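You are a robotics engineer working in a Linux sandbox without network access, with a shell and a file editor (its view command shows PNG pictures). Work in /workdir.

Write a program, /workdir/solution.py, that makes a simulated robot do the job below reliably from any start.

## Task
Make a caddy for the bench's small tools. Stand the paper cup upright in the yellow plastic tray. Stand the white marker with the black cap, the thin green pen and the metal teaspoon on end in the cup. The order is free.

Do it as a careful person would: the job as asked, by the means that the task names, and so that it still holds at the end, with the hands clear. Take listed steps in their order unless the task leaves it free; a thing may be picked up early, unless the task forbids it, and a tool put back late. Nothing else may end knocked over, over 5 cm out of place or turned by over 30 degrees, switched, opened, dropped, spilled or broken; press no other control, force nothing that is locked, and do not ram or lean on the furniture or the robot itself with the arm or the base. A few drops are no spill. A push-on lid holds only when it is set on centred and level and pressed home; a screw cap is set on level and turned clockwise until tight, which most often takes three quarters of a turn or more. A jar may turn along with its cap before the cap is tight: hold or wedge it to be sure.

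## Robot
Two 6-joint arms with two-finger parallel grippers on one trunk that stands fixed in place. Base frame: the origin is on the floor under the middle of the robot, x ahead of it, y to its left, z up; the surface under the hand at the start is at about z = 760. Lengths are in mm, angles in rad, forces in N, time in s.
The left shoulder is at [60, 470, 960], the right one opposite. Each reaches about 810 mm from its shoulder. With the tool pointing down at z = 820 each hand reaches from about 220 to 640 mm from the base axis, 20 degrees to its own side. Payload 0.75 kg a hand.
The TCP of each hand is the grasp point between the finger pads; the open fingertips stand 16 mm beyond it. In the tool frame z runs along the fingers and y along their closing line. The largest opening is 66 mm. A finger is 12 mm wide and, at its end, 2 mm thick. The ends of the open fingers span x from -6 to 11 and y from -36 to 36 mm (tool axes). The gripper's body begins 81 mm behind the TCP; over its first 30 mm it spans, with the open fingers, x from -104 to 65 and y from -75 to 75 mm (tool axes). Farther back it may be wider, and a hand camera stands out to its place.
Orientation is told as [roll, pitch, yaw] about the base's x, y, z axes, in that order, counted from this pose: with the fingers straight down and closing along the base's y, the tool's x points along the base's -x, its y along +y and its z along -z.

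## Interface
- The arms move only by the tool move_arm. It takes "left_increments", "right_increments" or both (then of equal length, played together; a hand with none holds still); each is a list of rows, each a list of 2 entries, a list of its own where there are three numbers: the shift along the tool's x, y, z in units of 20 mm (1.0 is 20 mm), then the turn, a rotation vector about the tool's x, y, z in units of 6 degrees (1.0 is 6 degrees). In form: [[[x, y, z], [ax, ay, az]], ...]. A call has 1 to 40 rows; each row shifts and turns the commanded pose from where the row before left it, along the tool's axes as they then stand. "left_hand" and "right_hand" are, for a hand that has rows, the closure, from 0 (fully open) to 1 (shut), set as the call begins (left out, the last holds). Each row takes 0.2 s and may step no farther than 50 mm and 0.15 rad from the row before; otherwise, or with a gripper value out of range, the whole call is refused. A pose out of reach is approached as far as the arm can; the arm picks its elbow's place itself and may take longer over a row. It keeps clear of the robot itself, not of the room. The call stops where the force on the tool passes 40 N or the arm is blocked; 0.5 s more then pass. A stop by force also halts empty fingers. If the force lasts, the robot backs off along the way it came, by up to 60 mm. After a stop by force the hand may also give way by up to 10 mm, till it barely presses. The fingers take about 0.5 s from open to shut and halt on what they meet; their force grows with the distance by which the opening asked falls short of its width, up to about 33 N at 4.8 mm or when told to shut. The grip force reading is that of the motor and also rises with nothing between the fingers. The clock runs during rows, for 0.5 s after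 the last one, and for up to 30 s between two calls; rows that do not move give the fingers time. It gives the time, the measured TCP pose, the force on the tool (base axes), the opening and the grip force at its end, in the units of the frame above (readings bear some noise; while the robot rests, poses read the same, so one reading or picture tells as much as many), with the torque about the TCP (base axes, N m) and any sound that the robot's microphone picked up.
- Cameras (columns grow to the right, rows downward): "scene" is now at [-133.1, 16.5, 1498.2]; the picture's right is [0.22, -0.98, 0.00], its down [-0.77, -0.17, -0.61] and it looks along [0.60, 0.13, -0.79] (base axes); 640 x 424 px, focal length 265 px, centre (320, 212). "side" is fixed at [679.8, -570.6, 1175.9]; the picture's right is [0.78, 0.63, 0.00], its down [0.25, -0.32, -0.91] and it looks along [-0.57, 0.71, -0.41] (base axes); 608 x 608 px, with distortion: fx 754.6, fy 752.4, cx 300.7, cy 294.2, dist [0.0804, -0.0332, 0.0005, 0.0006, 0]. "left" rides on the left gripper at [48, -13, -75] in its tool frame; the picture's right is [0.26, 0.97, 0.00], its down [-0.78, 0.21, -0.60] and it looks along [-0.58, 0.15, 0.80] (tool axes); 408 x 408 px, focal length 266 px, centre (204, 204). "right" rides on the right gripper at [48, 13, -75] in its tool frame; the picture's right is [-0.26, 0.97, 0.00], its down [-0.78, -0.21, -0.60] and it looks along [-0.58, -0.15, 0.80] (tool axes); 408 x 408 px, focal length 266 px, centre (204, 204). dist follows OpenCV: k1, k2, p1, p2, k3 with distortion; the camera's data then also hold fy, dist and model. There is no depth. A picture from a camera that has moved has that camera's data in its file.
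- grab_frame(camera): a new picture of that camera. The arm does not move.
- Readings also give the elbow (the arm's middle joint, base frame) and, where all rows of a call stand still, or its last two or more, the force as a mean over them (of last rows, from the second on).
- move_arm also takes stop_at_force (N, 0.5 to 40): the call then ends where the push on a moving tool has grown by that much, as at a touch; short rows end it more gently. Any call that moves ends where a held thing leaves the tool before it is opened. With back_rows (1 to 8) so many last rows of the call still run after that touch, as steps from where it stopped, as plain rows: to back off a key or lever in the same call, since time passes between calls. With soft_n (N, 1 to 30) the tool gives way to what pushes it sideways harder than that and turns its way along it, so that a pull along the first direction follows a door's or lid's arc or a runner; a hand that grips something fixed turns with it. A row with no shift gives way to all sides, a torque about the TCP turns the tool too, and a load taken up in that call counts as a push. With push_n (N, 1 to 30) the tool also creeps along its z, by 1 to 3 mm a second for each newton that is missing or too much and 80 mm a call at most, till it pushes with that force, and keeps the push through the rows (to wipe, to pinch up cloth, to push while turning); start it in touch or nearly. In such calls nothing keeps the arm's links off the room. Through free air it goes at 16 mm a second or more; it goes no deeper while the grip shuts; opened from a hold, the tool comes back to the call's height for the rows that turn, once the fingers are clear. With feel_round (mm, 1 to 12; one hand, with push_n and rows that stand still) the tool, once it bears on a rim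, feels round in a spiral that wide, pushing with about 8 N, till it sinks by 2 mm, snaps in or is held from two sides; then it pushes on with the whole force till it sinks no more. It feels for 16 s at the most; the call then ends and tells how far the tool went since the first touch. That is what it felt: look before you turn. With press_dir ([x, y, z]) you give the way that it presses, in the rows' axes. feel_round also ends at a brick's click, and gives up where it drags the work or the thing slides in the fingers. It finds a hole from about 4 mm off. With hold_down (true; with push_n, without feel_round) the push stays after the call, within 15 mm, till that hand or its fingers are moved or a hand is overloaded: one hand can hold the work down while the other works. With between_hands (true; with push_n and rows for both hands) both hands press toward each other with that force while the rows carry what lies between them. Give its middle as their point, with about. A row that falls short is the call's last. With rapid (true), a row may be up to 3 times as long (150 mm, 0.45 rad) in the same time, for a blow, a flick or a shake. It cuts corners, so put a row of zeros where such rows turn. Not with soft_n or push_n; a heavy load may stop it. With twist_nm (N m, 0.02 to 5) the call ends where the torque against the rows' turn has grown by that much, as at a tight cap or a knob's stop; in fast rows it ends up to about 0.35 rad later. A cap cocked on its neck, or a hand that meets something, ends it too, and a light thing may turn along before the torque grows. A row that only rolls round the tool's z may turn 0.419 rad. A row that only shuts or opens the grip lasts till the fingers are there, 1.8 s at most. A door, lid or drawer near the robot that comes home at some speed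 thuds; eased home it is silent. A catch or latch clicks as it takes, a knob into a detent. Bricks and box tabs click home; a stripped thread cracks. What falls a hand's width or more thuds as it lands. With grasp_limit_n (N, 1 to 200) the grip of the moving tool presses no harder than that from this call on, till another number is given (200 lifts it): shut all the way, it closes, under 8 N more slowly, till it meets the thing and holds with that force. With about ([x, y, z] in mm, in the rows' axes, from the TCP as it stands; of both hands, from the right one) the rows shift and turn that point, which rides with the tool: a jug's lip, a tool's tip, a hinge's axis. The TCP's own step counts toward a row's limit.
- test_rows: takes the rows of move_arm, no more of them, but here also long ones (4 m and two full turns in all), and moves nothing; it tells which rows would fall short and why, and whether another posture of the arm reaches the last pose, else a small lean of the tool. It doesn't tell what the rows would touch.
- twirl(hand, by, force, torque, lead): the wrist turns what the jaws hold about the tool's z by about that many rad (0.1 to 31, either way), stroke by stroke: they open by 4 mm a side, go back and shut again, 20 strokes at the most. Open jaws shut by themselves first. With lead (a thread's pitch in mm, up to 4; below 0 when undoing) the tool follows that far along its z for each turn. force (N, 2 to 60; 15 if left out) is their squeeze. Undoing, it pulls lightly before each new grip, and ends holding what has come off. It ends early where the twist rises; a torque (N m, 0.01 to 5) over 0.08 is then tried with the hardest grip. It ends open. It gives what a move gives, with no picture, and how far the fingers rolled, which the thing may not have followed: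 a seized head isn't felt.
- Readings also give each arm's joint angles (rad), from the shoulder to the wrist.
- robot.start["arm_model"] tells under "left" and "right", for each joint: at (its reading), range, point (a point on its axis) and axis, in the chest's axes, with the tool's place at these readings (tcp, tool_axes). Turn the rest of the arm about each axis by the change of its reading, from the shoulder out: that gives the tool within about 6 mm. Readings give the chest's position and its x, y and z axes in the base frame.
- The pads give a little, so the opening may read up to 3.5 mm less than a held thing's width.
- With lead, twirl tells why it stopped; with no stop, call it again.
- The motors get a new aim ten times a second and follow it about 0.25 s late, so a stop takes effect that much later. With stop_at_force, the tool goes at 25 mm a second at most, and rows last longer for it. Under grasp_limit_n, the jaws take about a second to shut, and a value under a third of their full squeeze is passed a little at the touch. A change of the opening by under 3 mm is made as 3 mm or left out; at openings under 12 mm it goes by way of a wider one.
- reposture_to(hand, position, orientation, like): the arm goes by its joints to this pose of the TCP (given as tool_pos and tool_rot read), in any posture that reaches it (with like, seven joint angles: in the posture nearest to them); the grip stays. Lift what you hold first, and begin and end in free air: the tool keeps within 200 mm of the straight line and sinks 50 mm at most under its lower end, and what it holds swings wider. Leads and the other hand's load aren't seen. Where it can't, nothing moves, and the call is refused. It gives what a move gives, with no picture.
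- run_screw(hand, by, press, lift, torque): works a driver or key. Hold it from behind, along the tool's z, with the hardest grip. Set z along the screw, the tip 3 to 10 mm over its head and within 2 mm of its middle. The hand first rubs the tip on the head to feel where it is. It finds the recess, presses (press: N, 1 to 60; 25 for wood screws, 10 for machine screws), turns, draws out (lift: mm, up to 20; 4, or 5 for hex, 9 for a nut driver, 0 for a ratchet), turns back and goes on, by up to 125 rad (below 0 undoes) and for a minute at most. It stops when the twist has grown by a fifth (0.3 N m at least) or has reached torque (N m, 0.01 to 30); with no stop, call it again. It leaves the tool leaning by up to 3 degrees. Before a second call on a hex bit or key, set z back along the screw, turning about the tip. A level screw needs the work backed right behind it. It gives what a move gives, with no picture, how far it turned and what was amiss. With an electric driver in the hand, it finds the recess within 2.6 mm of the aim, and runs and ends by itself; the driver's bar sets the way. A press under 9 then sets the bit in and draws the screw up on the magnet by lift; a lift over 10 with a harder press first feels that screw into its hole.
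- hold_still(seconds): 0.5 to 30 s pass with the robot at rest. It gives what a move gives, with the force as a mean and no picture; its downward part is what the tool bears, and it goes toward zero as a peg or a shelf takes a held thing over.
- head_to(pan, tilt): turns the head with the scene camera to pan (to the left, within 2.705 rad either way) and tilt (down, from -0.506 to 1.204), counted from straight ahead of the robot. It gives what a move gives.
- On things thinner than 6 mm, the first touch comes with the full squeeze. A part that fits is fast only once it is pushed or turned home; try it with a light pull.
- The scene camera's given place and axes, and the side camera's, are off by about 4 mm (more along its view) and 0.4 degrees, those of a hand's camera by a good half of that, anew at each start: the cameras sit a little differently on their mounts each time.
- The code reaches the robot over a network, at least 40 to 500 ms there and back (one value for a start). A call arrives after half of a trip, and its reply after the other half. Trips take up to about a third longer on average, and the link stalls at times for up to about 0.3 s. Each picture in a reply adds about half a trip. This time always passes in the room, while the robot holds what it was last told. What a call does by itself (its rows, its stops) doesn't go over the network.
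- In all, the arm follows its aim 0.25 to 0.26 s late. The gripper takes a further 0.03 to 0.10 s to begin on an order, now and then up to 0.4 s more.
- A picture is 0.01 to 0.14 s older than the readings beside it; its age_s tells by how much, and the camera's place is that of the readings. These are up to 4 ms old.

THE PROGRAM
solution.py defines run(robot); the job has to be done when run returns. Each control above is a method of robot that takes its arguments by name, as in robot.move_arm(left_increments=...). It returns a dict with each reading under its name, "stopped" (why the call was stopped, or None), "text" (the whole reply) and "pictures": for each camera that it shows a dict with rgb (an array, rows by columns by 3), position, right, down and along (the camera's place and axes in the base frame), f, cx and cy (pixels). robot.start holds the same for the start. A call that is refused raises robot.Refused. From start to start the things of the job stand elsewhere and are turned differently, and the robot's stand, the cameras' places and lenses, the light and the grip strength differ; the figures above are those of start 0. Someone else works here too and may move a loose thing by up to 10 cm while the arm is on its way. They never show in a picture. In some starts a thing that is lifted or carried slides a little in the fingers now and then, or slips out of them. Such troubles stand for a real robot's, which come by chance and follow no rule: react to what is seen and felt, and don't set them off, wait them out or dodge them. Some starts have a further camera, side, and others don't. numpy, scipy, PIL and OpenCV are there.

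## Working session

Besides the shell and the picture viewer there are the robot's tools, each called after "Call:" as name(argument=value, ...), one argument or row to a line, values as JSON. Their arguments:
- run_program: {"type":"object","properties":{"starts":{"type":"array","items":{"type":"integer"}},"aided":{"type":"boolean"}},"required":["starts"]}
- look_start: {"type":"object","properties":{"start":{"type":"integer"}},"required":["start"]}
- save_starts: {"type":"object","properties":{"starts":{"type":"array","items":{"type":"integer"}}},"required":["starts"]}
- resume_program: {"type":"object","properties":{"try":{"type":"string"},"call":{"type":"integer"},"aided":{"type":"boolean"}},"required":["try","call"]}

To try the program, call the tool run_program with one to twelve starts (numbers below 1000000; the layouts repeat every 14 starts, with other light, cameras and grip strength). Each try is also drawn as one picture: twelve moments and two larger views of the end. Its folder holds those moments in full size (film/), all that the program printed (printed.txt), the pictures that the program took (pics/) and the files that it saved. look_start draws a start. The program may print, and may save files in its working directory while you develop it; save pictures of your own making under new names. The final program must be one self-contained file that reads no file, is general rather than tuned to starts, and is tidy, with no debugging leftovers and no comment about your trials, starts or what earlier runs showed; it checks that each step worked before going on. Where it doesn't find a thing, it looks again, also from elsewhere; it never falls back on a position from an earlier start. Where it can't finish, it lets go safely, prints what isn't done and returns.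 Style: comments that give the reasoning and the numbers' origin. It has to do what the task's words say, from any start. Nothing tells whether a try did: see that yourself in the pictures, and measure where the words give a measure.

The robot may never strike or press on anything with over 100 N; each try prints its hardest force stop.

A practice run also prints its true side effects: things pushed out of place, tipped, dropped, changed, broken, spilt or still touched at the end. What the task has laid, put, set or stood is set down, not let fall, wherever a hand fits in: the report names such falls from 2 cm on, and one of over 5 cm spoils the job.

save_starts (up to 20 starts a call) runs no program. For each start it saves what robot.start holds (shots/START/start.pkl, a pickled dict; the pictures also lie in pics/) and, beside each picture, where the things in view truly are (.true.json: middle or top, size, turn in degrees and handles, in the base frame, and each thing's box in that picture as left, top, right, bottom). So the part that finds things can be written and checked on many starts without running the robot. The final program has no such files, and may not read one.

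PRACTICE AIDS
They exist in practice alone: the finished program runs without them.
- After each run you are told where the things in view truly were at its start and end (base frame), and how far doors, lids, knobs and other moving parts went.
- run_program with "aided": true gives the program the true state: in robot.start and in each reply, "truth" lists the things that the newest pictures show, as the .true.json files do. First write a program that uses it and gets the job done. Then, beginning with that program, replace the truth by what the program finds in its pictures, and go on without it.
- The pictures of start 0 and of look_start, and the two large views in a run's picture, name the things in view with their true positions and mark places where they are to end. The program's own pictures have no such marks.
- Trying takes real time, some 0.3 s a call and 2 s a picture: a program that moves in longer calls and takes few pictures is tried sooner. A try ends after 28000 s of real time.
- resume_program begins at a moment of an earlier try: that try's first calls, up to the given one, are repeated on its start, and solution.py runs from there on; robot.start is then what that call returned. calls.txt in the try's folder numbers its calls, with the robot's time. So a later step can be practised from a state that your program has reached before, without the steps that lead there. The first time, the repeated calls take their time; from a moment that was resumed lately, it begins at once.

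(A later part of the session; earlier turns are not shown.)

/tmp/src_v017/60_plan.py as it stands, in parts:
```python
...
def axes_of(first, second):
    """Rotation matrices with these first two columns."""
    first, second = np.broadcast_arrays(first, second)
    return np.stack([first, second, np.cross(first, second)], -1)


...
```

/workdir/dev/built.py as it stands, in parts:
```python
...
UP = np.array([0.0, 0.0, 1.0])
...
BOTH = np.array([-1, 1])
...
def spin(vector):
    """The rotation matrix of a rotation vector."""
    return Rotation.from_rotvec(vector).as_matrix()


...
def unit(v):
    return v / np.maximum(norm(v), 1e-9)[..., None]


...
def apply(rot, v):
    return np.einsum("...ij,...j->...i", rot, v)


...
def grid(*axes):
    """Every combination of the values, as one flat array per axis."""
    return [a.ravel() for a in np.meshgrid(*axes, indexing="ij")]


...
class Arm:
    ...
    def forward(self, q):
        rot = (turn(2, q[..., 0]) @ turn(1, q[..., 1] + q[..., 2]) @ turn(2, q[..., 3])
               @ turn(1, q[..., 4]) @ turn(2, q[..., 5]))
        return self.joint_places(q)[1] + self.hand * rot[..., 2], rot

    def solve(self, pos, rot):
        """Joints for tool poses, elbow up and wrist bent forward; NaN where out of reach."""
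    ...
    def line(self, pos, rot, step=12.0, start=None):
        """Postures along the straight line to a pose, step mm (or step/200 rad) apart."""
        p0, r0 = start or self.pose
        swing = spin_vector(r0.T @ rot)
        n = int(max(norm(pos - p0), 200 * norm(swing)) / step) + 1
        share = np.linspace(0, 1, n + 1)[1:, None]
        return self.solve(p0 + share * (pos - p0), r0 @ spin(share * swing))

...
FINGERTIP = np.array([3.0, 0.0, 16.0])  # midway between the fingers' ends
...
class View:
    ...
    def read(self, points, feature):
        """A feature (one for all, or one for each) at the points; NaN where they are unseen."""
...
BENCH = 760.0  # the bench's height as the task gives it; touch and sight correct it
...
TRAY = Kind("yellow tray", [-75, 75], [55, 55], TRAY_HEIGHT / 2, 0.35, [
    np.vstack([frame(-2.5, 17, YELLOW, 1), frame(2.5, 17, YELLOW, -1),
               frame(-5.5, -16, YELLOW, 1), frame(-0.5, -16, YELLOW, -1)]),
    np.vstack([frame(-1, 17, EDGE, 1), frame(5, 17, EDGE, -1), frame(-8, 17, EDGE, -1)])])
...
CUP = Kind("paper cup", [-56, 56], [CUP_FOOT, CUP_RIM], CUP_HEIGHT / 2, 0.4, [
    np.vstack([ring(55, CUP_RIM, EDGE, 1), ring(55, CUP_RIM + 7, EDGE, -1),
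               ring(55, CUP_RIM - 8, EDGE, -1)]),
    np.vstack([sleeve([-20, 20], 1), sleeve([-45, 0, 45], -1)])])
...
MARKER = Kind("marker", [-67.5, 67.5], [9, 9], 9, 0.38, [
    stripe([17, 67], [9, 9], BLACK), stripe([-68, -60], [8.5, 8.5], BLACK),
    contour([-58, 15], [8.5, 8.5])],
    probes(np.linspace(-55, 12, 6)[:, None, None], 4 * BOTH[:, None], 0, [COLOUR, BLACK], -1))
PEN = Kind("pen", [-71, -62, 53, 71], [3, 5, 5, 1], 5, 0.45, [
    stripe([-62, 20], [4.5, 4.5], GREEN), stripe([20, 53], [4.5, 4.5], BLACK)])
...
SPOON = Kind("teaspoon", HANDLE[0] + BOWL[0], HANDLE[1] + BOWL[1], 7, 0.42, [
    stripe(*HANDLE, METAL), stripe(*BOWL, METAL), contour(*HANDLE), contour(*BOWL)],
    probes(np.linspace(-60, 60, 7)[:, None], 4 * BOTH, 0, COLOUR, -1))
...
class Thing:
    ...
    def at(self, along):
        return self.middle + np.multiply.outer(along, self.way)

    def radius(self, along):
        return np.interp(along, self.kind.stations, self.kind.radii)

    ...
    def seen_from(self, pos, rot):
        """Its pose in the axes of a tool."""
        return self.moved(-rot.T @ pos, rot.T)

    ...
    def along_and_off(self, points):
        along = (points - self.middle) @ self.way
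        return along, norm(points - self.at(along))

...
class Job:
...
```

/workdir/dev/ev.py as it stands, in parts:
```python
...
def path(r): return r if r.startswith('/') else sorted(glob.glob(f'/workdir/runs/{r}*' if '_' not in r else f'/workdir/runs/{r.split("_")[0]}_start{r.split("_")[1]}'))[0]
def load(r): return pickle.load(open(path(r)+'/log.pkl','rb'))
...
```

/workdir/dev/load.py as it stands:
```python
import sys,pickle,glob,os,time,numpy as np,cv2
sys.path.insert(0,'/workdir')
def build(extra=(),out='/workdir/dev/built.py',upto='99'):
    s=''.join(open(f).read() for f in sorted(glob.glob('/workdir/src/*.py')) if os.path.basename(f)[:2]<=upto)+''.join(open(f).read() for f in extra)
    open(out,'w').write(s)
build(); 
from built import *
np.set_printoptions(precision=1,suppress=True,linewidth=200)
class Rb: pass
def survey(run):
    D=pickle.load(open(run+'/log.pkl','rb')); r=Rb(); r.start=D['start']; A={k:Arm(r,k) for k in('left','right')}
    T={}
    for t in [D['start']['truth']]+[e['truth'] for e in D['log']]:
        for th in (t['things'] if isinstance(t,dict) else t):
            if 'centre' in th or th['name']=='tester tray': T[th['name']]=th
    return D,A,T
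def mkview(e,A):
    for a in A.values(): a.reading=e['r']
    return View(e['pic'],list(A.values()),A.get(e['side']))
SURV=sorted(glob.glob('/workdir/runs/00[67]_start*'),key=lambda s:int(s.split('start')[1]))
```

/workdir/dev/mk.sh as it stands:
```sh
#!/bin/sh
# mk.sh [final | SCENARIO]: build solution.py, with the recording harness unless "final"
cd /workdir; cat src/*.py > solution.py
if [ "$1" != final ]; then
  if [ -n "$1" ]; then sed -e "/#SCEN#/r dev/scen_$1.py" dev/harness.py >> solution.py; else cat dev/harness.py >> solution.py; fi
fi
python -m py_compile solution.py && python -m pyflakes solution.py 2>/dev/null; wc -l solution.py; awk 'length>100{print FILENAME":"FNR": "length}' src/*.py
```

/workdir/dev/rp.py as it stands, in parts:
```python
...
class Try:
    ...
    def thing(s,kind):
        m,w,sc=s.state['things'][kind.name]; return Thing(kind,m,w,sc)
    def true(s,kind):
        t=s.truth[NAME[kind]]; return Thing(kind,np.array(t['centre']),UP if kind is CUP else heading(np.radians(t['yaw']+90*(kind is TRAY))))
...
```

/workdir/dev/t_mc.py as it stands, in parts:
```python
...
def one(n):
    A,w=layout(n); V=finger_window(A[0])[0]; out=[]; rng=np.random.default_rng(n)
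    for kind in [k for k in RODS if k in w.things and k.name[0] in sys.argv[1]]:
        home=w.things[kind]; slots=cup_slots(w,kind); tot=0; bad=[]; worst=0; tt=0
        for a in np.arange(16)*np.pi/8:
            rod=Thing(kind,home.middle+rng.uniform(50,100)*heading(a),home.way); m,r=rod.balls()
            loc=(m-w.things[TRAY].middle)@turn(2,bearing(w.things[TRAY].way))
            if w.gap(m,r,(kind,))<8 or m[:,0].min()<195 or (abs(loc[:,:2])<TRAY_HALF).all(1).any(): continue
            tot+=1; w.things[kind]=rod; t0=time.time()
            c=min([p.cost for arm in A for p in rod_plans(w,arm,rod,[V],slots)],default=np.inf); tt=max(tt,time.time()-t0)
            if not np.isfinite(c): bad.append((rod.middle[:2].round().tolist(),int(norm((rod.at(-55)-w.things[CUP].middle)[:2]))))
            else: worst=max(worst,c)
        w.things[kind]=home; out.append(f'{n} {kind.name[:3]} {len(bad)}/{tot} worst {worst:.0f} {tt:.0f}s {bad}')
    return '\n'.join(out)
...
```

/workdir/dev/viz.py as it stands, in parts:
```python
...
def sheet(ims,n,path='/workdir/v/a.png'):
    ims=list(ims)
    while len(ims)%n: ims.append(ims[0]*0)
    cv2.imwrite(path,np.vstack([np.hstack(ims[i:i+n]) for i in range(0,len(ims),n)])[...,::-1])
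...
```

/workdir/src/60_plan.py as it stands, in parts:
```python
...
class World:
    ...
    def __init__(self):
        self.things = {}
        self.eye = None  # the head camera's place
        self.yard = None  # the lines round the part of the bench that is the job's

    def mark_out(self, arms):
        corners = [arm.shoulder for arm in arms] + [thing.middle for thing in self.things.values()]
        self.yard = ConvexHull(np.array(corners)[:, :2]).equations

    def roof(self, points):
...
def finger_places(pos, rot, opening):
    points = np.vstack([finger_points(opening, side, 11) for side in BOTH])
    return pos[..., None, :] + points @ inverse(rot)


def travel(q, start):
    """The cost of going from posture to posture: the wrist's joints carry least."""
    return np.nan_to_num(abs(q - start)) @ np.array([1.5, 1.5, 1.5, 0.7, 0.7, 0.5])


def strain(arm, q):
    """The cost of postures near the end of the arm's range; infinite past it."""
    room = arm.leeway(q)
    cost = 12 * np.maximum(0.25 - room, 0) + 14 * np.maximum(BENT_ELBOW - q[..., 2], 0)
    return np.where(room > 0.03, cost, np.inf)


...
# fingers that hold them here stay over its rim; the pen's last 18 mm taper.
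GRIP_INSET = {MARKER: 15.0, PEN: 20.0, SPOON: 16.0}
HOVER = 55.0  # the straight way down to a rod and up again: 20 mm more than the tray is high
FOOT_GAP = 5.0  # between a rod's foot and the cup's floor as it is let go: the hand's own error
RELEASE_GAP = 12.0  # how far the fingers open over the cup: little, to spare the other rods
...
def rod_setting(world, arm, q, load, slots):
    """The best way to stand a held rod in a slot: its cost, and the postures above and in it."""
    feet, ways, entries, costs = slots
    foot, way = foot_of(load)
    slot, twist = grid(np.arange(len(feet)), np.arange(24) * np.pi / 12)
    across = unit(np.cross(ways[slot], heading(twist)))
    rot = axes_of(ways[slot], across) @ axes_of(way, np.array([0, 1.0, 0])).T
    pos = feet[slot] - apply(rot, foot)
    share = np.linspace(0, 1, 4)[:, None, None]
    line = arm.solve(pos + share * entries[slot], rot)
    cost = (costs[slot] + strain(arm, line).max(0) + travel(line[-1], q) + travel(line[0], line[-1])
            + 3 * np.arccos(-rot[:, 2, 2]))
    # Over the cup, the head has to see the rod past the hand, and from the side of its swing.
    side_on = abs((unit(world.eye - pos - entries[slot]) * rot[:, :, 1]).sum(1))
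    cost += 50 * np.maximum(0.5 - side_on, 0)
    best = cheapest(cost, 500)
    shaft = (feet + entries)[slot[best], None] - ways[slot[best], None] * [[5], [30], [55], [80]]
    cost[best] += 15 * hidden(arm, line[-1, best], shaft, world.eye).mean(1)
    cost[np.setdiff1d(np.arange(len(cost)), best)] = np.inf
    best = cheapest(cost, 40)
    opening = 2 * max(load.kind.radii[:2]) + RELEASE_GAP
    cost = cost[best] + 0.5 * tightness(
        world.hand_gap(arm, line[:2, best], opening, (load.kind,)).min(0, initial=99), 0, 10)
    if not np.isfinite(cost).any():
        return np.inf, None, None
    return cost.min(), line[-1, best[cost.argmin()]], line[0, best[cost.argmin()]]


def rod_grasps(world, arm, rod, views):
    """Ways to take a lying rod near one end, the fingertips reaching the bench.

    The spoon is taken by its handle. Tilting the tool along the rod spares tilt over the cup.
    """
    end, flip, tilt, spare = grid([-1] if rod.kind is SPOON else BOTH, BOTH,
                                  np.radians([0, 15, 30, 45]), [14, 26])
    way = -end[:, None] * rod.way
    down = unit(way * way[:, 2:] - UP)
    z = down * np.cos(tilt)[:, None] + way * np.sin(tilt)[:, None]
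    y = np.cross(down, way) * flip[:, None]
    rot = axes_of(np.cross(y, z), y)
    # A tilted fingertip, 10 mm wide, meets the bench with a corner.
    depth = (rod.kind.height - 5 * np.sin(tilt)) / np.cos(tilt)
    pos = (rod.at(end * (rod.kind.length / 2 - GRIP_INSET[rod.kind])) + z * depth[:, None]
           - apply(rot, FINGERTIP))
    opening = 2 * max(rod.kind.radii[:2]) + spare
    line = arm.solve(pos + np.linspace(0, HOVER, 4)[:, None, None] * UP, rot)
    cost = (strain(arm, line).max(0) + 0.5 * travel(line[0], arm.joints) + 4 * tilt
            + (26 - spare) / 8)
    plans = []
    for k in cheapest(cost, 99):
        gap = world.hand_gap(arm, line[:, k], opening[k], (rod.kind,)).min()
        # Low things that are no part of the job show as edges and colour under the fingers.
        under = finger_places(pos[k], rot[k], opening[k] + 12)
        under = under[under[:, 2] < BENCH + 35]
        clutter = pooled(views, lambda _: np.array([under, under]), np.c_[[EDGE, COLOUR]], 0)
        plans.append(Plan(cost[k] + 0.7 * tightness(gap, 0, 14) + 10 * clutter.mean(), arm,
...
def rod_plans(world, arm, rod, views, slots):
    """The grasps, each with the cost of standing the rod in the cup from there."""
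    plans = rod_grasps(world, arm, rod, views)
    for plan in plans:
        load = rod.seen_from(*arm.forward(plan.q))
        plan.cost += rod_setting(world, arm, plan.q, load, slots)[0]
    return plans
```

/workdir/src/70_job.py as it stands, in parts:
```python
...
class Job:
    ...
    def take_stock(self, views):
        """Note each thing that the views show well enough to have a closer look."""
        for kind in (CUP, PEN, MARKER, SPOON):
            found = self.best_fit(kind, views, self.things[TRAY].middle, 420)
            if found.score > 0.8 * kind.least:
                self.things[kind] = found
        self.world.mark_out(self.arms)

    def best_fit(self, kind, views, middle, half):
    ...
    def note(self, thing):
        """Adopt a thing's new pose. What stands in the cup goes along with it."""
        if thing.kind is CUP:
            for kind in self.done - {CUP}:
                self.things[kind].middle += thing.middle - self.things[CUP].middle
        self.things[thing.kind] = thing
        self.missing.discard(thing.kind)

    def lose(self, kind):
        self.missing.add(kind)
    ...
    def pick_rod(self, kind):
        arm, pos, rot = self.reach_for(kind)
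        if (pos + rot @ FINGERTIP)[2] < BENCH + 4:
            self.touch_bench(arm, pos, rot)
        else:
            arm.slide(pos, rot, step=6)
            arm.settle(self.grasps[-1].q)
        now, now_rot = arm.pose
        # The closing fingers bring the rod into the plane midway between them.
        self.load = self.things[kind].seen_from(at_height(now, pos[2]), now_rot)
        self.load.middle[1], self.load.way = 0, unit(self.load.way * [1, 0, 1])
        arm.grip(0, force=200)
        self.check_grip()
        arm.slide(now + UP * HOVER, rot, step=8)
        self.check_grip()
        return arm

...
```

```bash
cd /workdir; python - <<'EOF'
import json,glob
for f in sorted(glob.glob('/workdir/shots/0/pics/*scene.true.json')):
    for t in json.load(open(f))['things']: print(t)
EOF
```

```text
{'name': 'paper cup', 'centre': [390.0, -163.0, 816.0], 'size': [90.0, 88.0, 112.0], 'yaw': 26.0, 'tilt': 0, 'foot_top_z': [760.0, 872.0], 'box': [400, 203, 435, 243]}
{'name': 'tester tray', 'top': [380.0, 50.0, 764.0], 'size': [104.0, 144.0], 'yaw': -90.0}
{'name': 'marker pen', 'centre': [370.0, 143.0, 769.0], 'size': [135.0, 20.0, 18.0], 'yaw': -4.0, 'tilt': 0, 'foot_top_z': [760.0, 778.0], 'box': [308, 205, 325, 239]}
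{'name': 'paper cup', 'top': [390.0, -163.0, 765.0], 'size': [42.0, 42.0], 'yaw': 26.0}
{'name': 'pen', 'centre': [305.0, 258.0, 765.0], 'size': [142.0, 12.0, 10.0], 'yaw': 42.0, 'tilt': 0, 'foot_top_z': [760.0, 770.0], 'box': [270, 217, 288, 249]}
{'name': 'teaspoon', 'centre': [251.0, -58.0, 767.0], 'size': [140.0, 29.0, 14.0], 'yaw': -89.0, 'tilt': 0, 'foot_top_z': [760.0, 774.0], 'handles': [[250.0, -39.0, 767.0]], 'box': [350, 261, 397, 273]}
{'name': 'tray for opened packs', 'centre': [380.0, 50.0, 777.0], 'size': [110.0, 150.0, 35.0], 'yaw': -90.0, 'tilt': 0, 'foot_top_z': [760.0, 795.0], 'box': [324, 200, 365, 247]}
{'name': 'tasting dish', 'centre': [520.0, 100.0, 775.0], 'size': [85.0, 83.0, 30.0], 'yaw': -90.0, 'tilt': 0, 'foot_top_z': [760.0, 790.0], 'box': [326, 179, 350, 198]}
{'name': 'tasting dish', 'centre': [520.0, 0.0, 775.0], 'size': [85.0, 83.0, 30.0], 'yaw': -90.0, 'tilt': 0, 'foot_top_z': [760.0, 790.0], 'box': [354, 183, 378, 203]}
{'name': 'stock card', 'centre': [520.0, 290.0, 760.0], 'size': [127.0, 76.0, 0.0], 'yaw': -87.0, 'tilt': 0, 'foot_top_z': [760.0, 760.0], 'box': [269, 176, 307, 194]}
{'name': 'sponge', 'centre': [520.0, -120.0, 776.0], 'corners': [[569.0, -98.0, 763.0], [481.0, -83.0, 763.0], [471.0, -142.0, 777.0], [559.0, -157.0, 789.0]], 'top_z': 792.0, 'box': [386, 186, 407, 215]}
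{'name': 'ink pad', 'centre': [650.0, 220.0, 768.0], 'size': [110.0, 144.0, 16.0], 'yaw': -90.0, 'tilt': 0, 'foot_top_z': [760.0, 776.0], 'box': [296, 151, 331, 179]}
```

```bash
cd /workdir; ls runs | tail -50 | tr '\n' ' '; cat dev/moves.py; cat dev/scen_a.py dev/scen_b.py; cd dev; python moves.py 2>&1 | tail -30
```

```text
008_start1 009_start1 009_start2 010_start1 010_start2 011_start10 011_start13 011_start3 011_start4 011_start5 011_start6 011_start7 011_start8 012_start3 012_start7 013_start0 013_start10 013_start5 013_start6 013_start8 013_start9 014_start11 014_start12 014_start13 014_start15 014_start16 014_start4 015_start21 015_start23 015_start24 015_start25 015_start28 016_start21 017_start21 017_start29 017_start30 017_start31 018_start11 018_start15 018_start31 019_start15 019_start31 020_start31 020_start32 021_start31 021_start32 022_start33 022_start34 022_start35 022_start36 """moves.py GLOB: things that moved on the bench while no hand held anything"""
import ev,glob,sys,numpy as np
for f in sorted(glob.glob('/workdir/runs/'+sys.argv[1])):
    try: D=ev.load(f)
    except Exception: continue
    last={}; load=None; out={}; cool=0
    for e in D['ev']:
        if 'state' in e:
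            if load and not e['state'].get('load'): cool=4
            load=e['state'].get('load')
        if 'n' in e:
            cool-=1
            for k,t in e['truth'].items():
                v=np.r_[t['centre'],t['yaw']]
                if k in last and not load and cool<0 and abs(v-last[k])[:2].max()>6 and v[2]<820 and abs(v[2]-last[k][2])<4: out.setdefault(k,[last[k],v,e['n']])[1]=v
                last[k]=v
    for k,(a,b,n) in out.items(): print(f[14:],n,k[:8],a[:2],'shift',(b-a)[:2],round(np.linalg.norm((b-a)[:2])),'turn',(b[3]-a[3]+180)%360-180)
# faked troubles: tray lost with the cup in hand, spoon unknown, marker put back, cup lost with the pen in hand
_once = set()
def once(k):
    if k in _once: return False
    _once.add(k); return True
_ct, _cc, _gb, _ar = Job.confirm_tray, Job.confirm_cup, Job.get_bearings, Job.aim_rod
def ct(self, view):
    if once('tray'): raise self.lose(TRAY)
    return _ct(self, view)
def cc(self, view):
    if self.load.kind is PEN and once('cup'): raise self.lose(CUP)
    if self.load.kind is MARKER and once('m'): raise Trouble('fake: held badly')
    return _cc(self, view)
def gb(self):
    _gb(self); del self.things[SPOON]
Job.confirm_tray, Job.confirm_cup, Job.get_bearings = ct, cc, gb
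# faked slips: cup at the top of its lift, spoon and pen in the carry, marker over the cup
_once = set(); JOB = []
def once(k):
    if k in _once: return False
    _once.add(k); return True
_init = Job.__init__
def init(self, robot): _init(self, robot); JOB.append(self)
Job.__init__ = init
_follow = Arm.follow
def follow(self, path, learn=True):
    job = JOB[0]; kind = job.load and job.load.kind
    share = {CUP: 1.0, SPOON: 0.3, MARKER: 1.0, PEN: 0.55}.get(kind)
    if kind and (kind is CUP or norm(self.forward(path[-1])[0] - self.pose[0]) > 150) and once(kind):
        _follow(self, path[:max(1, int(share * len(path)))], False)
        self.grip(self.opening + 10); self.grip(0)
        raise Trouble('fake slip of the ' + kind.name)
    return _follow(self, path, learn)
Arm.follow = follow
Traceback (most recent call last):
  File "/workdir/dev/moves.py", line 3, in <module>
    for f in sorted(glob.glob('/workdir/runs/'+sys.argv[1])):
                                               ~~~~~~~~^^^
IndexError: list index out of range
```

```bash
cd /workdir/dev; python moves.py '0[12]*' 2>&1 | tail -40; sed -n 1,60p touch.py
```

```text
011_start10 84 teaspoon [676. 294.] shift [-6.  9.] 11 turn -6.0
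011_start13 103 marker p [498. 182.] shift [-38.  56.] 68 turn 2.0
011_start13 155 pen [312. 231.] shift [20.  7.] 21 turn 3.0
011_start6 75 teaspoon [313. -93.] shift [ 34. -85.] 92 turn 2.0
011_start6 96 marker p [418. 434.] shift [16. -8.] 18 turn 0.0
012_start3 53 paper cu [432. -61.] shift [-10.   6.] 12 turn -13.0
012_start3 145 pen [349. 411.] shift [-55. -39.] 67 turn 1.0
013_start10 146 marker p [529. 759.] shift [  4. -81.] 81 turn 12.0
013_start8 72 teaspoon [310.  46.] shift [  8. -80.] 80 turn 3.0
014_start11 71 teaspoon [287. -32.] shift [-25. -62.] 67 turn -1.0
014_start12 69 teaspoon [ 327. -195.] shift [14. 54.] 56 turn 7.0
014_start15 77 teaspoon [291. -23.] shift [40. 91.] 99 turn -2.0
014_start16 45 paper cu [ 542. -178.] shift [-39.  48.] 62 turn 2.0
015_start24 122 pen [460. 627.] shift [ 6. 53.] 53 turn 0.0
015_start25 48 paper cu [386.  60.] shift [-60.  -6.] 60 turn 1.0
017_start29 46 paper cu [410.   0.] shift [13. 82.] 83 turn 0.0
017_start30 44 paper cu [ 542. -178.] shift [-51.  22.] 56 turn 0.0
020_start31 56 paper cu [432. -61.] shift [-3. 10.] 10 turn -1.0
021_start31 59 paper cu [430. -60.] shift [-9.  0.] 9 turn -12.0
022_start33 45 paper cu [426.  26.] shift [-65. -76.] 100 turn -1.0
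022_start34 44 paper cu [437.  69.] shift [-89. -17.] 91 turn 3.0
"""touch.py GLOB: z / force through each touch_bench and the closing after it"""
import sys,glob,ev,numpy as np
for d in sorted(glob.glob('/workdir/runs/'+sys.argv[1])):
    D=ev.load(d); on=0
    for e in D['ev']:
        if e.get('tag','').startswith('touch_bench') and e['type']=='in': on=1; row=[]; print(d[-12:],e['tag'])
        if on and e['type']=='move_arm':
            s='left' if 'left_increments' in e['args'] else 'right'; r=e['r']; F=r[s+'_contact_force']
            row.append(f"{r[s+'_tool_pos'][2]:.1f}/{F[2]:.0f}")
            if s+'_hand' in e['args']:
                print('  ',e['n'],' '.join(row),'F',F,'op',r[s+'_opening'],'STOP' if r['stopped'] else '', 'q',np.round(r[s+'_joint angles'],2)); on=0
```

```bash
cd /workdir; cp -r src /tmp/src_v022; python - <<'EOF'
p='src/60_plan.py'; s=open(p).read()
old=s[s.index('def rod_grasps'):s.index('    line = arm.solve(pos + np.linspace(0, HOVER, 4)')]
new='''def rod_grasps(world, arm, rod, views):
    """Ways to take a lying rod near one end, the fingertips reaching the bench.

    The spoon is taken by its handle. Tilting the tool along the rod spares tilt over the cup.
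    Leaning it sideways lifts one fingertip, so that is left for a rod that is hard to get at.
    """
    end, flip, tilt, lean, spare = grid([-1] if rod.kind is SPOON else BOTH, BOTH,
                                        np.radians([0, 15, 30, 45]), np.radians(LEANS), [14, 26])
    way = -end[:, None] * rod.way
    down = apply(spin(lean[:, None] * way), unit(way * way[:, 2:] - UP))
    y = np.cross(down, way) * flip[:, None]
    z = down * np.cos(tilt)[:, None] + way * np.sin(tilt)[:, None]
    rot = axes_of(np.cross(y, z), y)
    opening = 2 * max(rod.kind.radii[:2]) + spare
    # A fingertip, 10 mm wide and 3 thick, meets the bench with a corner.
    corner = 5 * np.sin(tilt) + (opening / 2 + 3) * np.sin(abs(lean))
    depth = (rod.kind.height - corner) / np.cos(tilt) / np.cos(lean)
    pos = (rod.at(end * (rod.kind.length / 2 - GRIP_INSET[rod.kind])) + z * depth[:, None]
           - apply(rot, FINGERTIP))
'''
s=s.replace(old,new).replace("+ (26 - spare) / 8)","+ 15 * corner * (lean != 0) + (26 - spare) / 8)").replace("HOVER = 55.0","LEANS = [0, -12, 12]\nHOVER = 55.0")
open(p,'w').write(s)
p='dev/t_mc.py'; s=open(p).read()
s=s.replace("tot+=1; w.things[kind]=rod;","tot+=1; w.things[kind]=rod; w.mark_out(A);").replace("c=min([p.cost for arm in A for p in rod_plans(w,arm,rod,[V],slots)],default=np.inf)","c=min([p.cost for arm in A for p in sorted(rod_grasps(w,arm,rod,[V]),key=lambda p:p.cost)[:6] if np.isfinite(rod_setting(w,arm,p.q,rod.seen_from(*arm.forward(p.q)),slots)[0])],default=np.inf)")
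open(p,'w').write(s)
EOF
cd dev; time OMP_NUM_THREADS=1 python t_mc.py tmp
```

```text
0 tea 1/8 worst 77 0s [([288.0, -21.0], 94)]
0 mar 0/8 worst 7 0s []
0 pen 0/11 worst 4 0s []
1 tea 0/16 worst 10 0s []
1 mar 0/11 worst 4 0s []
1 pen 0/8 worst 3 0s []
2 tea 0/16 worst 3 0s []
2 mar 0/15 worst 66 0s []
2 pen 0/15 worst 9 0s []
3 tea 0/12 worst 4 0s []
3 mar 0/11 worst 4 0s []
3 pen 0/11 worst 5 0s []
4 tea 0/12 worst 5 0s []
4 mar 0/8 worst 5 0s []
4 pen 0/10 worst 4 0s []
5 tea 0/15 worst 4 0s []
5 mar 0/12 worst 6 0s []
5 pen 0/13 worst 3 0s []
6 tea 0/13 worst 5 0s []
6 mar 0/14 worst 4 0s []
6 pen 0/7 worst 11 0s []
7 tea 1/7 worst 9 0s [([333.0, 118.0], 85)]
7 mar 0/10 worst 9 0s []
7 pen 0/12 worst 8 0s []
8 tea 0/10 worst 6 0s []
8 mar 0/10 worst 5 0s []
8 pen 0/5 worst 4 0s []
9 tea 0/14 worst 5 0s []
9 mar 0/10 worst 4 0s []
9 pen 0/13 worst 55 0s []
10 tea 0/16 worst 97 0s []
10 mar 0/14 worst 72 0s []
10 pen 0/9 worst 2 0s []
11 tea 0/15 worst 58 0s []
11 mar 0/8 worst 4 0s []
11 pen 0/12 worst 2 0s []
12 tea 0/14 worst 3 0s []
12 mar 0/12 worst 5 0s []
12 pen 0/7 worst 6 0s []
13 tea 1/9 worst 58 0s [([208.0, -67.0], 260)]
13 mar 0/13 worst 8 0s []
13 pen 0/12 worst 4 0s []
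real	0m35.171s
user	1m2.353s
sys	0m0.720s
```

```bash
cd /workdir; python - <<'EOF'
p='src/70_job.py'; s=open(p).read()
s=s.replace("        if (pos + rot @ FINGERTIP)[2] < BENCH + 4:\n","        if finger_places(pos, rot, self.grasps[-1].opening)[:, 2].min() < BENCH + 3:\n")
s=s.replace("""        self.things[thing.kind] = thing
        self.missing.discard(thing.kind)
""","""        self.things[thing.kind] = thing
        self.missing.discard(thing.kind)
        self.world.take_in([thing.middle])
""")
s=s.replace("        self.world.mark_out(self.arms)\n","        self.world.take_in([arm.shoulder for arm in self.arms]\n                           + [thing.middle for thing in self.things.values()])\n")
open(p,'w').write(s)
p='src/60_plan.py'; s=open(p).read()
s=s.replace('''        self.yard = None  # the lines round the part of the bench that is the job's

    def mark_out(self, arms):
        corners = [arm.shoulder for arm in arms] + [thing.middle for thing in self.things.values()]
        self.yard = ConvexHull(np.array(corners)[:, :2]).equations
''','''        self.places = []  # where the robot and the things have been seen
        self.yard = None  # the lines round them: the part of the bench that is the job's

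    def take_in(self, places):
        self.places += [place[:2].copy() for place in places]
        self.yard = ConvexHull(self.places).equations
''')
open(p,'w').write(s)
open('dev/scen_c.py','w').write("LEANS[:] = [-14, 14]\nATTEMPTS = 3\n")
import re,glob
for p in glob.glob('dev/*.py'):
    s=open(p).read()
    if 'mark_out' in s and 'built' not in p: print(p)
EOF
grep -n "mark_out" dev/t_mc.py dev/rp.py
```

```text
dev/t_mc.py
dev/t_plan.py
dev/t_mc.py:16:    w.mark_out(A); w.things[CUP]=Thing(CUP,at_height(w.things[TRAY].middle,820),UP)
dev/t_mc.py:26:            tot+=1; w.things[kind]=rod; w.mark_out(A); t0=time.time()
```

```bash
cd /workdir; python - <<'EOF'
p='src/70_job.py'; s=open(p).read()
s=s.replace("        self.world.take_in([thing.middle])\n","        self.world.mark_out([*self.world.corners, thing.middle])\n")
s=s.replace("        self.world.take_in([arm.shoulder for arm in self.arms]\n                           + [thing","        self.world.mark_out([arm.shoulder for arm in self.arms]\n                            + [thing")
open(p,'w').write(s)
p='src/60_plan.py'; s=open(p).read()
s=s.replace('''        self.places = []  # where the robot and the things have been seen
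        self.yard = None  # the lines round them: the part of the bench that is the job's

    def take_in(self, places):
        self.places += [place[:2].copy() for place in places]
        self.yard = ConvexHull(self.places).equations
''','''        self.corners = None  # the places where the arms stand and the things have been
        self.yard = None  # the lines round those: the part of the bench that is the job's

    def mark_out(self, corners):
        self.corners = np.array(corners)
        self.yard = ConvexHull(self.corners[:, :2]).equations
''')
open(p,'w').write(s)
p='dev/t_mc.py'; s=open(p).read()
s=s.replace("w.mark_out(A); w.things[CUP]","w.mark_out([a.shoulder for a in A]+[t.middle for t in w.things.values()]); w.c0=w.corners; w.things[CUP]").replace("w.mark_out(A); t0","w.mark_out([*w.c0,rod.middle]); t0")
open(p,'w').write(s)
EOF
sh dev/mk.sh c
```

```text
1903 solution.py
```

Call:
run_program(
  starts=[1,3],
  aided=true,
)

```text
start 1: the program ran to its end; ended at 580 s after 267 calls; force stops 0; side effects: none; picture: runs/023_start1/film.png
truly, at the start (base frame, mm): paper cup middle [410.0, 0.0, 816.0], turned 43.0 degrees; tester tray top [398.0, 226.0, 764.0], turned 176.0 degrees; marker pen middle [483.0, 399.0, 769.0], turned -87.0 degrees; paper cup top [410.0, 0.0, 765.0], turned 43.0 degrees; pen middle [352.0, 403.0, 765.0], turned 132.0 degrees; teaspoon middle [291.0, -23.0, 767.0], turned 106.0 degrees; tray for opened packs middle [398.0, 226.0, 777.0], turned 176.0 degrees; tasting dish middle [570.0, 250.0, 775.0], turned -90.0 degrees; sponge middle [570.0, 30.0, 776.0]; stock card middle [570.0, 440.0, 760.0], turned -87.0 degrees; tasting dish middle [570.0, 150.0, 775.0], turned -90.0 degrees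; ink pad middle [700.0, 370.0, 768.0], turned -90.0 degrees; microfibre cloth middle [579.0, -199.0, 773.0], its own corners [[589.0, -130.0, 763.0], [658.0, -226.0, 774.0], [585.0, -313.0, 778.0], [465.0, -152.0, 763.0]], 56% lying open; rubber stamp middle [700.0, 505.0, 799.0], turned -90.0 degrees
truly, at the end (base frame, mm): paper cup middle [394.0, 227.0, 820.0], turned 167.0 degrees; tester tray top [398.0, 226.0, 764.0], turned 176.0 degrees; marker pen middle [389.0, 208.0, 836.0], turned -106.0 degrees; paper cup top [394.0, 227.0, 769.0], turned 167.0 degrees; pen middle [402.0, 253.0, 838.0], turned 60.0 degrees; teaspoon middle [311.0, -17.0, 767.0], turned 103.0 degrees
truly, parts that move: relish carton front flap turns from 0 (shut) to 150 (open) degrees: -0 at the start, -0 to -0 on the way, -0 at the end; clear key slides from 0 (shut) to 3 (open) mm: -0 at the start, -0 to -0 on the way, -0 at the end; print key slides from 0 (shut) to 3 (open) mm: -0 at the start, -0 to -0 on the way, -0 at the end; spray bottle trigger turns from 0 (shut) to 20 (open) degrees: -0 at the start, -0 to -0 on the way, -0 at the end; right stock cupboard door turns from 0 (shut) to 108 (open) degrees: 0 at the start, 0 to 0 on the way, 0 at the end; left stock cupboard door turns from 0 (shut) to 108 (open) degrees: 0 at the start, 0 to 0 on the way, 0 at the end
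the teaspoon is not in the hand
the teaspoon is not in the hand
the teaspoon is not in the hand
stopped in row 8 (left hand): the held thing left the tool
Not done: the teaspoon was not seen in its place.
cpu 34

start 3: the program ran to its end; ended at 471 s after 222 calls; force stops 0; side effects: none; picture: runs/023_start3/film.png
truly, at the start (base frame, mm): paper cup middle [433.0, -62.0, 816.0], turned -100.0 degrees; tester tray top [391.0, 161.0, 764.0], turned -111.0 degrees; marker pen middle [468.0, 424.0, 769.0], turned -145.0 degrees; paper cup top [433.0, -62.0, 765.0], turned -100.0 degrees; pen middle [349.0, 411.0, 765.0], turned -120.0 degrees; teaspoon middle [353.0, -11.0, 767.0], turned 89.0 degrees; tray for opened packs middle [391.0, 161.0, 777.0], turned -111.0 degrees; sponge middle [570.0, 30.0, 776.0]; microfibre cloth middle [579.0, -199.0, 773.0], its own corners [[589.0, -130.0, 763.0], [658.0, -226.0, 774.0], [585.0, -313.0, 778.0], [465.0, -152.0, 763.0]], 56% lying open; tasting dish middle [570.0, 150.0, 775.0], turned -90.0 degrees; stock card middle [570.0, 440.0, 760.0], turned -87.0 degrees; tasting dish middle [570.0, 250.0, 775.0], turned -90.0 degrees; ink pad middle [700.0, 370.0, 768.0], turned -90.0 degrees; rubber stamp middle [700.0, 505.0, 799.0], turned -90.0 degrees
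truly, at the end (base frame, mm): paper cup middle [397.0, 178.0, 820.0], turned -1.0 degrees; tester tray top [392.0, 160.0, 764.0], turned -111.0 degrees; marker pen middle [391.0, 155.0, 836.0], turned -131.0 degrees; paper cup top [397.0, 178.0, 769.0], turned -1.0 degrees; pen middle [413.0, 163.0, 836.0], turned -71.0 degrees; teaspoon middle [342.0, -9.0, 767.0], turned 81.0 degrees
truly, parts that move: relish carton front flap turns from 0 (shut) to 150 (open) degrees: -0 at the start, -0 to -0 on the way, -0 at the end; right stock cupboard door turns from 0 (shut) to 108 (open) degrees: 0 at the start, 0 to 0 on the way, 0 at the end; clear key slides from 0 (shut) to 3 (open) mm: -0 at the start, -0 to -0 on the way, -0 at the end; power switch slides from 0 (shut) to 10 (open) mm: 10 at the start, 10 to 10 on the way, 10 at the end; print key slides from 0 (shut) to 3 (open) mm: -0 at the start, -0 to -0 on the way, -0 at the end; left stock cupboard door turns from 0 (shut) to 108 (open) degrees: 0 at the start, 0 to 0 on the way, 0 at the end
the teaspoon is not in the hand
the teaspoon is not in the hand
the teaspoon is not in the hand
Not done: the teaspoon was not seen in its place.
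cpu 31
```

```bash
cd /workdir/dev; cat rp.py; cat ev.py | head -30; cat > /tmp/sp.py <<'EOF'
import sys; sys.path.insert(0,'/workdir/dev')
from viz import *
import ev
ims=[]
for r in ('023_start1','023_start3'):
    D=ev.load('/workdir/runs/'+r); n=0
    for i,e in enumerate(D['ev']):
        if e.get('tag','').startswith('touch_bench') and e['type']=='in' and n<2:
            p=[x for x in D['ev'][:i] if x.get('pic')][-1]['pic']; n+=1
            ims.append(cv2.resize(np.asarray(p['rgb']),(500,500),interpolation=cv2.INTER_CUBIC))
sheet(ims,2)
EOF
python /tmp/sp.py; ls ../runs/023_start1 ../runs/023_start1/film
```

```text
"""replay helpers: rebuild Views from a recorded try"""
from viz import *
import ev as EVM
class Try:
    def __init__(s,r):
        s.D=EVM.load(r); s.rb=Rb(); s.rb.start=s.D['start']; s.A={k:Arm(s.rb,k) for k in('left','right')}; s.ev=s.D['ev']
        s.cal=[e for e in s.ev if 'state' in e][-1]['state']['cal']
        s.pics=[e['n'] for e in s.ev if e.get('pic')]
    def calibrated(s):
        for k,a in s.A.items(): a.offsets,a.mount=s.cal[k]
        return s
    def upto(s,n):
        s.truth={}; s.state=None
        for e in s.ev:
            if e.get('n',0)>n: break
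            if 'state' in e: s.state=e['state']
            if 'n' in e:
                s.truth.update(e['truth']); s.last=e
                if 'left_tool_pos' in e['r']:
                    for a in s.A.values(): a.reading=e['r']
    def view(s,n):
        s.upto(n); e=s.last; v=View(e['pic'],list(s.A.values()),s.A.get(e['args']['camera']))
        h=[e for e in s.ev if 'state' in e][-1]['state'].get('head')
        if h and not v.owner: v.place,v.axes=v.place+v.axes@h[0],v.axes@h[1]
        return v
    def thing(s,kind):
        m,w,sc=s.state['things'][kind.name]; return Thing(kind,m,w,sc)
    def true(s,kind):
        t=s.truth[NAME[kind]]; return Thing(kind,np.array(t['centre']),UP if kind is CUP else heading(np.radians(t['yaw']+90*(kind is TRAY))))
    def survey(s):
        out=[];on=0
        for e in s.ev:
            if e.get('tag','').startswith('survey'): on=e['type']=='in'
            if on and e.get('pic'): out.append(e['n'])
        return out
if __name__=='__main__':
    t=Try(sys.argv[1]).calibrated(); N=t.survey() if sys.argv[2]=='s' else [n for n in t.pics if int(sys.argv[2])<=n<=int(sys.argv[3])]
    ims=[]
    for n in N:
        v=t.view(n); im=np.clip(v.rgb*1.25,0,255).astype(np.uint8)
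        if '-d' in sys.argv:
            nxt=[e for e in t.ev[[id(x) for x in t.ev].index(id(t.last)):] if 'state' in e][0]; t.state=nxt['state']
            for k in NAME:
                if k.name in t.state['things']: draw(im,v,t.thing(k))
        if im.shape[1]>408: im=im[:408,116:524].copy()
        ims.append(label(im,str(n)))
    sheet(ims,min(len(ims),5 if len(ims)>8 else 4))
    print({k:(np.degrees(o).round(1),(m[0]-t.A[k].given_mount[0]).round(1)) for k,(o,m) in t.cal.items()})
"""ev.py RUN [from] [to]: timeline of a recorded try"""
import sys,pickle,glob,numpy as np
np.set_printoptions(precision=0,suppress=True,linewidth=200)
TN={'yellow tray':'tray for opened packs','paper cup':'paper cup','marker':'marker pen','pen':'pen','teaspoon':'teaspoon'}
def path(r): return r if r.startswith('/') else sorted(glob.glob(f'/workdir/runs/{r}*' if '_' not in r else f'/workdir/runs/{r.split("_")[0]}_start{r.split("_")[1]}'))[0]
def load(r): return pickle.load(open(path(r)+'/log.pkl','rb'))
def I(v): return '('+','.join(str(int(round(x))) for x in v)+')'
if __name__=='__main__':
    D=load(sys.argv[1]); lo=int(sys.argv[2]) if len(sys.argv)>2 else 0; hi=int(sys.argv[3]) if len(sys.argv)>3 else 9999
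    last={}; est={}; n=0
    for e in D['ev']:
        if e['type']=='play': continue
        n=e.get('n',n); show=lo<=n<=hi
        if 'n' in e:
            ch=[]
            for k,t in e['truth'].items():
                v=np.r_[t['centre'],t['tilt']]
                if k not in last or abs(v-last[k]).max()>1.5:
                    if k in last: ch.append(f"{k[:6]}->{I(t['centre'])} y{t['yaw']:.0f} t{t['tilt']}")
                    last[k]=v
            if not show: continue
            if e['type']=='grab_frame':
                if ch or '-p' in sys.argv: print(n,'PIC',e['args']['camera'],*ch)
                continue
            s='left' if 'left_increments' in e['args'] or e['args'].get('hand')=='left' else 'right'; r=e['r']
            if '-v' in sys.argv or ch or e['text'] or s+'_hand' in e['args']: print(n,s[0],f"t{r['t']:.0f}",I(r[s+'_tool_pos']),f"op {r[s+'_opening']} F{r[s+'_finger_force']}",*ch,[l for l in (e['text'] or '').split('\n') if 'sound' in l or 'stop' in l] or '')
        else:
            ch=[]
            for k,(m,w,sc) in e['state']['things'].items():
                if k not in est or abs(est[k]-m).max()>0.01:
../runs/023_start1:
calls.txt
film
film.png
log.pkl
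pics
printed.txt
solution.py

../runs/023_start1/film:
00_0s.png
01_20s.png
02_55s.png
03_89s.png
04_145s.png
05_177s.png
06_242s.png
07_289s.png
08_358s.png
09_429s.png
10_528s.png
11_580s.png
```

View /workdir/v/a.png

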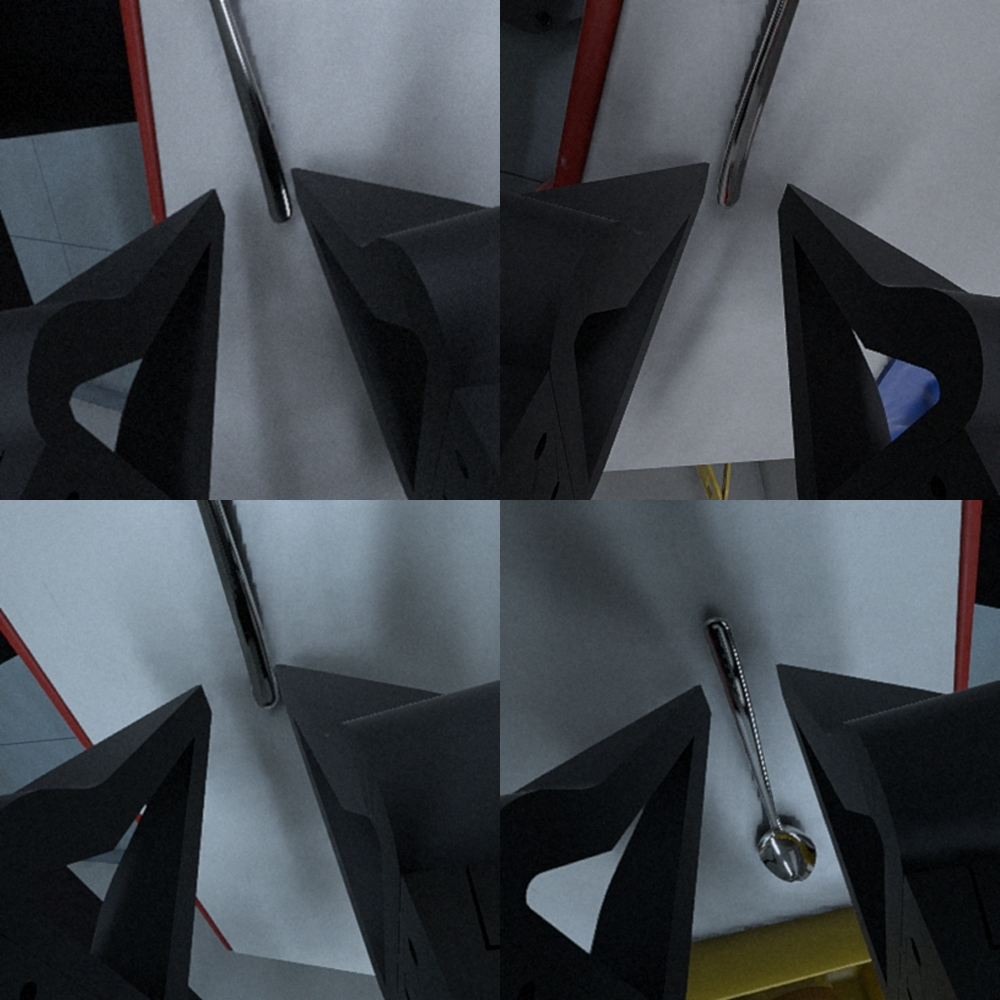

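```bash
cd /workdir; python - <<'EOF'
p='src/60_plan.py'; s=open(p).read()
s=s.replace("GRIP_INSET = {MARKER: 15.0, PEN: 20.0, SPOON: 16.0}","GRIPS = {MARKER: [(-52, 0), (52, 0)], PEN: [(-51, 0), (51, 0)],\n         SPOON: [(-54, 0), (-30, 10), (46, 20)]}")
s=s.replace('''    end, flip, tilt, lean, spare = grid([-1] if rod.kind is SPOON else BOTH, BOTH,
                                        np.radians([0, 15, 30, 45]), np.radians(LEANS), [14, 26])
    way = -end[:, None] * rod.way
''','''    grip, flip, tilt, lean, spare = grid(range(len(GRIPS[rod.kind])), BOTH,
                                         np.radians([0, 15, 30, 45]), np.radians(LEANS), [14, 26])
    along, cost = np.array(GRIPS[rod.kind])[grip].T
    way = -np.sign(along)[:, None] * rod.way
''')
s=s.replace("    opening = 2 * max(rod.kind.radii[:2]) + spare\n","    opening = 2 * rod.radius(along) + spare\n")
s=s.replace('''    pos = (rod.at(end * (rod.kind.length / 2 - GRIP_INSET[rod.kind])) + z * depth[:, None]
           - apply(rot, FINGERTIP))
''','''    pos = rod.at(along) + z * depth[:, None] - apply(rot, FINGERTIP)
''')
s=s.replace("    cost = (strain(arm, line).max(0) + 0.5 * travel(line[0], arm.joints) + 4 * tilt\n","    cost = (cost + strain(arm, line).max(0) + 0.5 * travel(line[0], arm.joints) + 4 * tilt\n")
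s=s.replace("    opening = 2 * max(load.kind.radii[:2]) + RELEASE_GAP\n","    opening = 2 * load.radius(load.along_and_off(FINGERTIP)[0]) + RELEASE_GAP\n")
open(p,'w').write(s)
open('dev/scen_c.py','w').write('''ATTEMPTS = 2
RODS = (SPOON,)
_init = Job.__init__
def init(self, robot):
    _init(self, robot)
    if int(abs(robot.start['left_tool_pos'][0]) * 10) % 1 == 0: pass
_plan = Job.plan
def plan(self, kind, arms):
    if kind is SPOON:
        bowl = self.things[TRAY].middle[1] > 200
        GRIPS[SPOON] = [(46, 0)] if bowl else [(-30, 0)]
        LEANS[:] = [0] if bowl else [-14, 14]
    return _plan(self, kind, arms)
Job.plan = plan
''')
EOF
grep -n "RODS" src/*.py | head -20; sh dev/mk.sh c
```

```text
src/50_things.py:138:RODS = (SPOON, MARKER, PEN)  # the widest goes first, while the cup has most room
src/60_plan.py:144:    shown = ramp(margin, 0, 20) * (world.gap(sight, 6, (TRAY, *RODS, *skip)) > 0)
src/70_job.py:127:        others = [self.things[rod] for rod in set(RODS) & set(self.things) - self.missing - {kind}
src/70_job.py:128:                  if kind in RODS and (rod in self.done or self.things[rod].score > rod.least)]
src/70_job.py:169:        self.done.discard(kind if kind in RODS else CUP)
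src/70_job.py:185:        if kind in RODS and (kind in self.missing or seen.score < 1.15 * kind.least):
src/70_job.py:367:        if fallen in RODS:
src/70_job.py:475:        attempts = dict.fromkeys((CUP, *RODS), ATTEMPTS)
src/70_job.py:477:            waiting = [kind for kind in (RODS if CUP in self.done else [CUP])
src/70_job.py:505:    for kind in (CUP, *RODS):
1916 solution.py
```

```bash
cd /workdir; sed -i '/^RODS = /d; s/^ATTEMPTS = 2/ATTEMPTS = 3/' dev/scen_c.py; python - <<'EOF'
p='/workdir/dev/scen_c.py'; s=open(p).read()
s=s.replace("    return _plan(self, kind, arms)","    else: LEANS[:] = [-20, 20] if kind is MARKER else [0]\n    return _plan(self, kind, arms)")
open(p,'w').write(s)
EOF
sh dev/mk.sh c
```

```text
1916 solution.py
```

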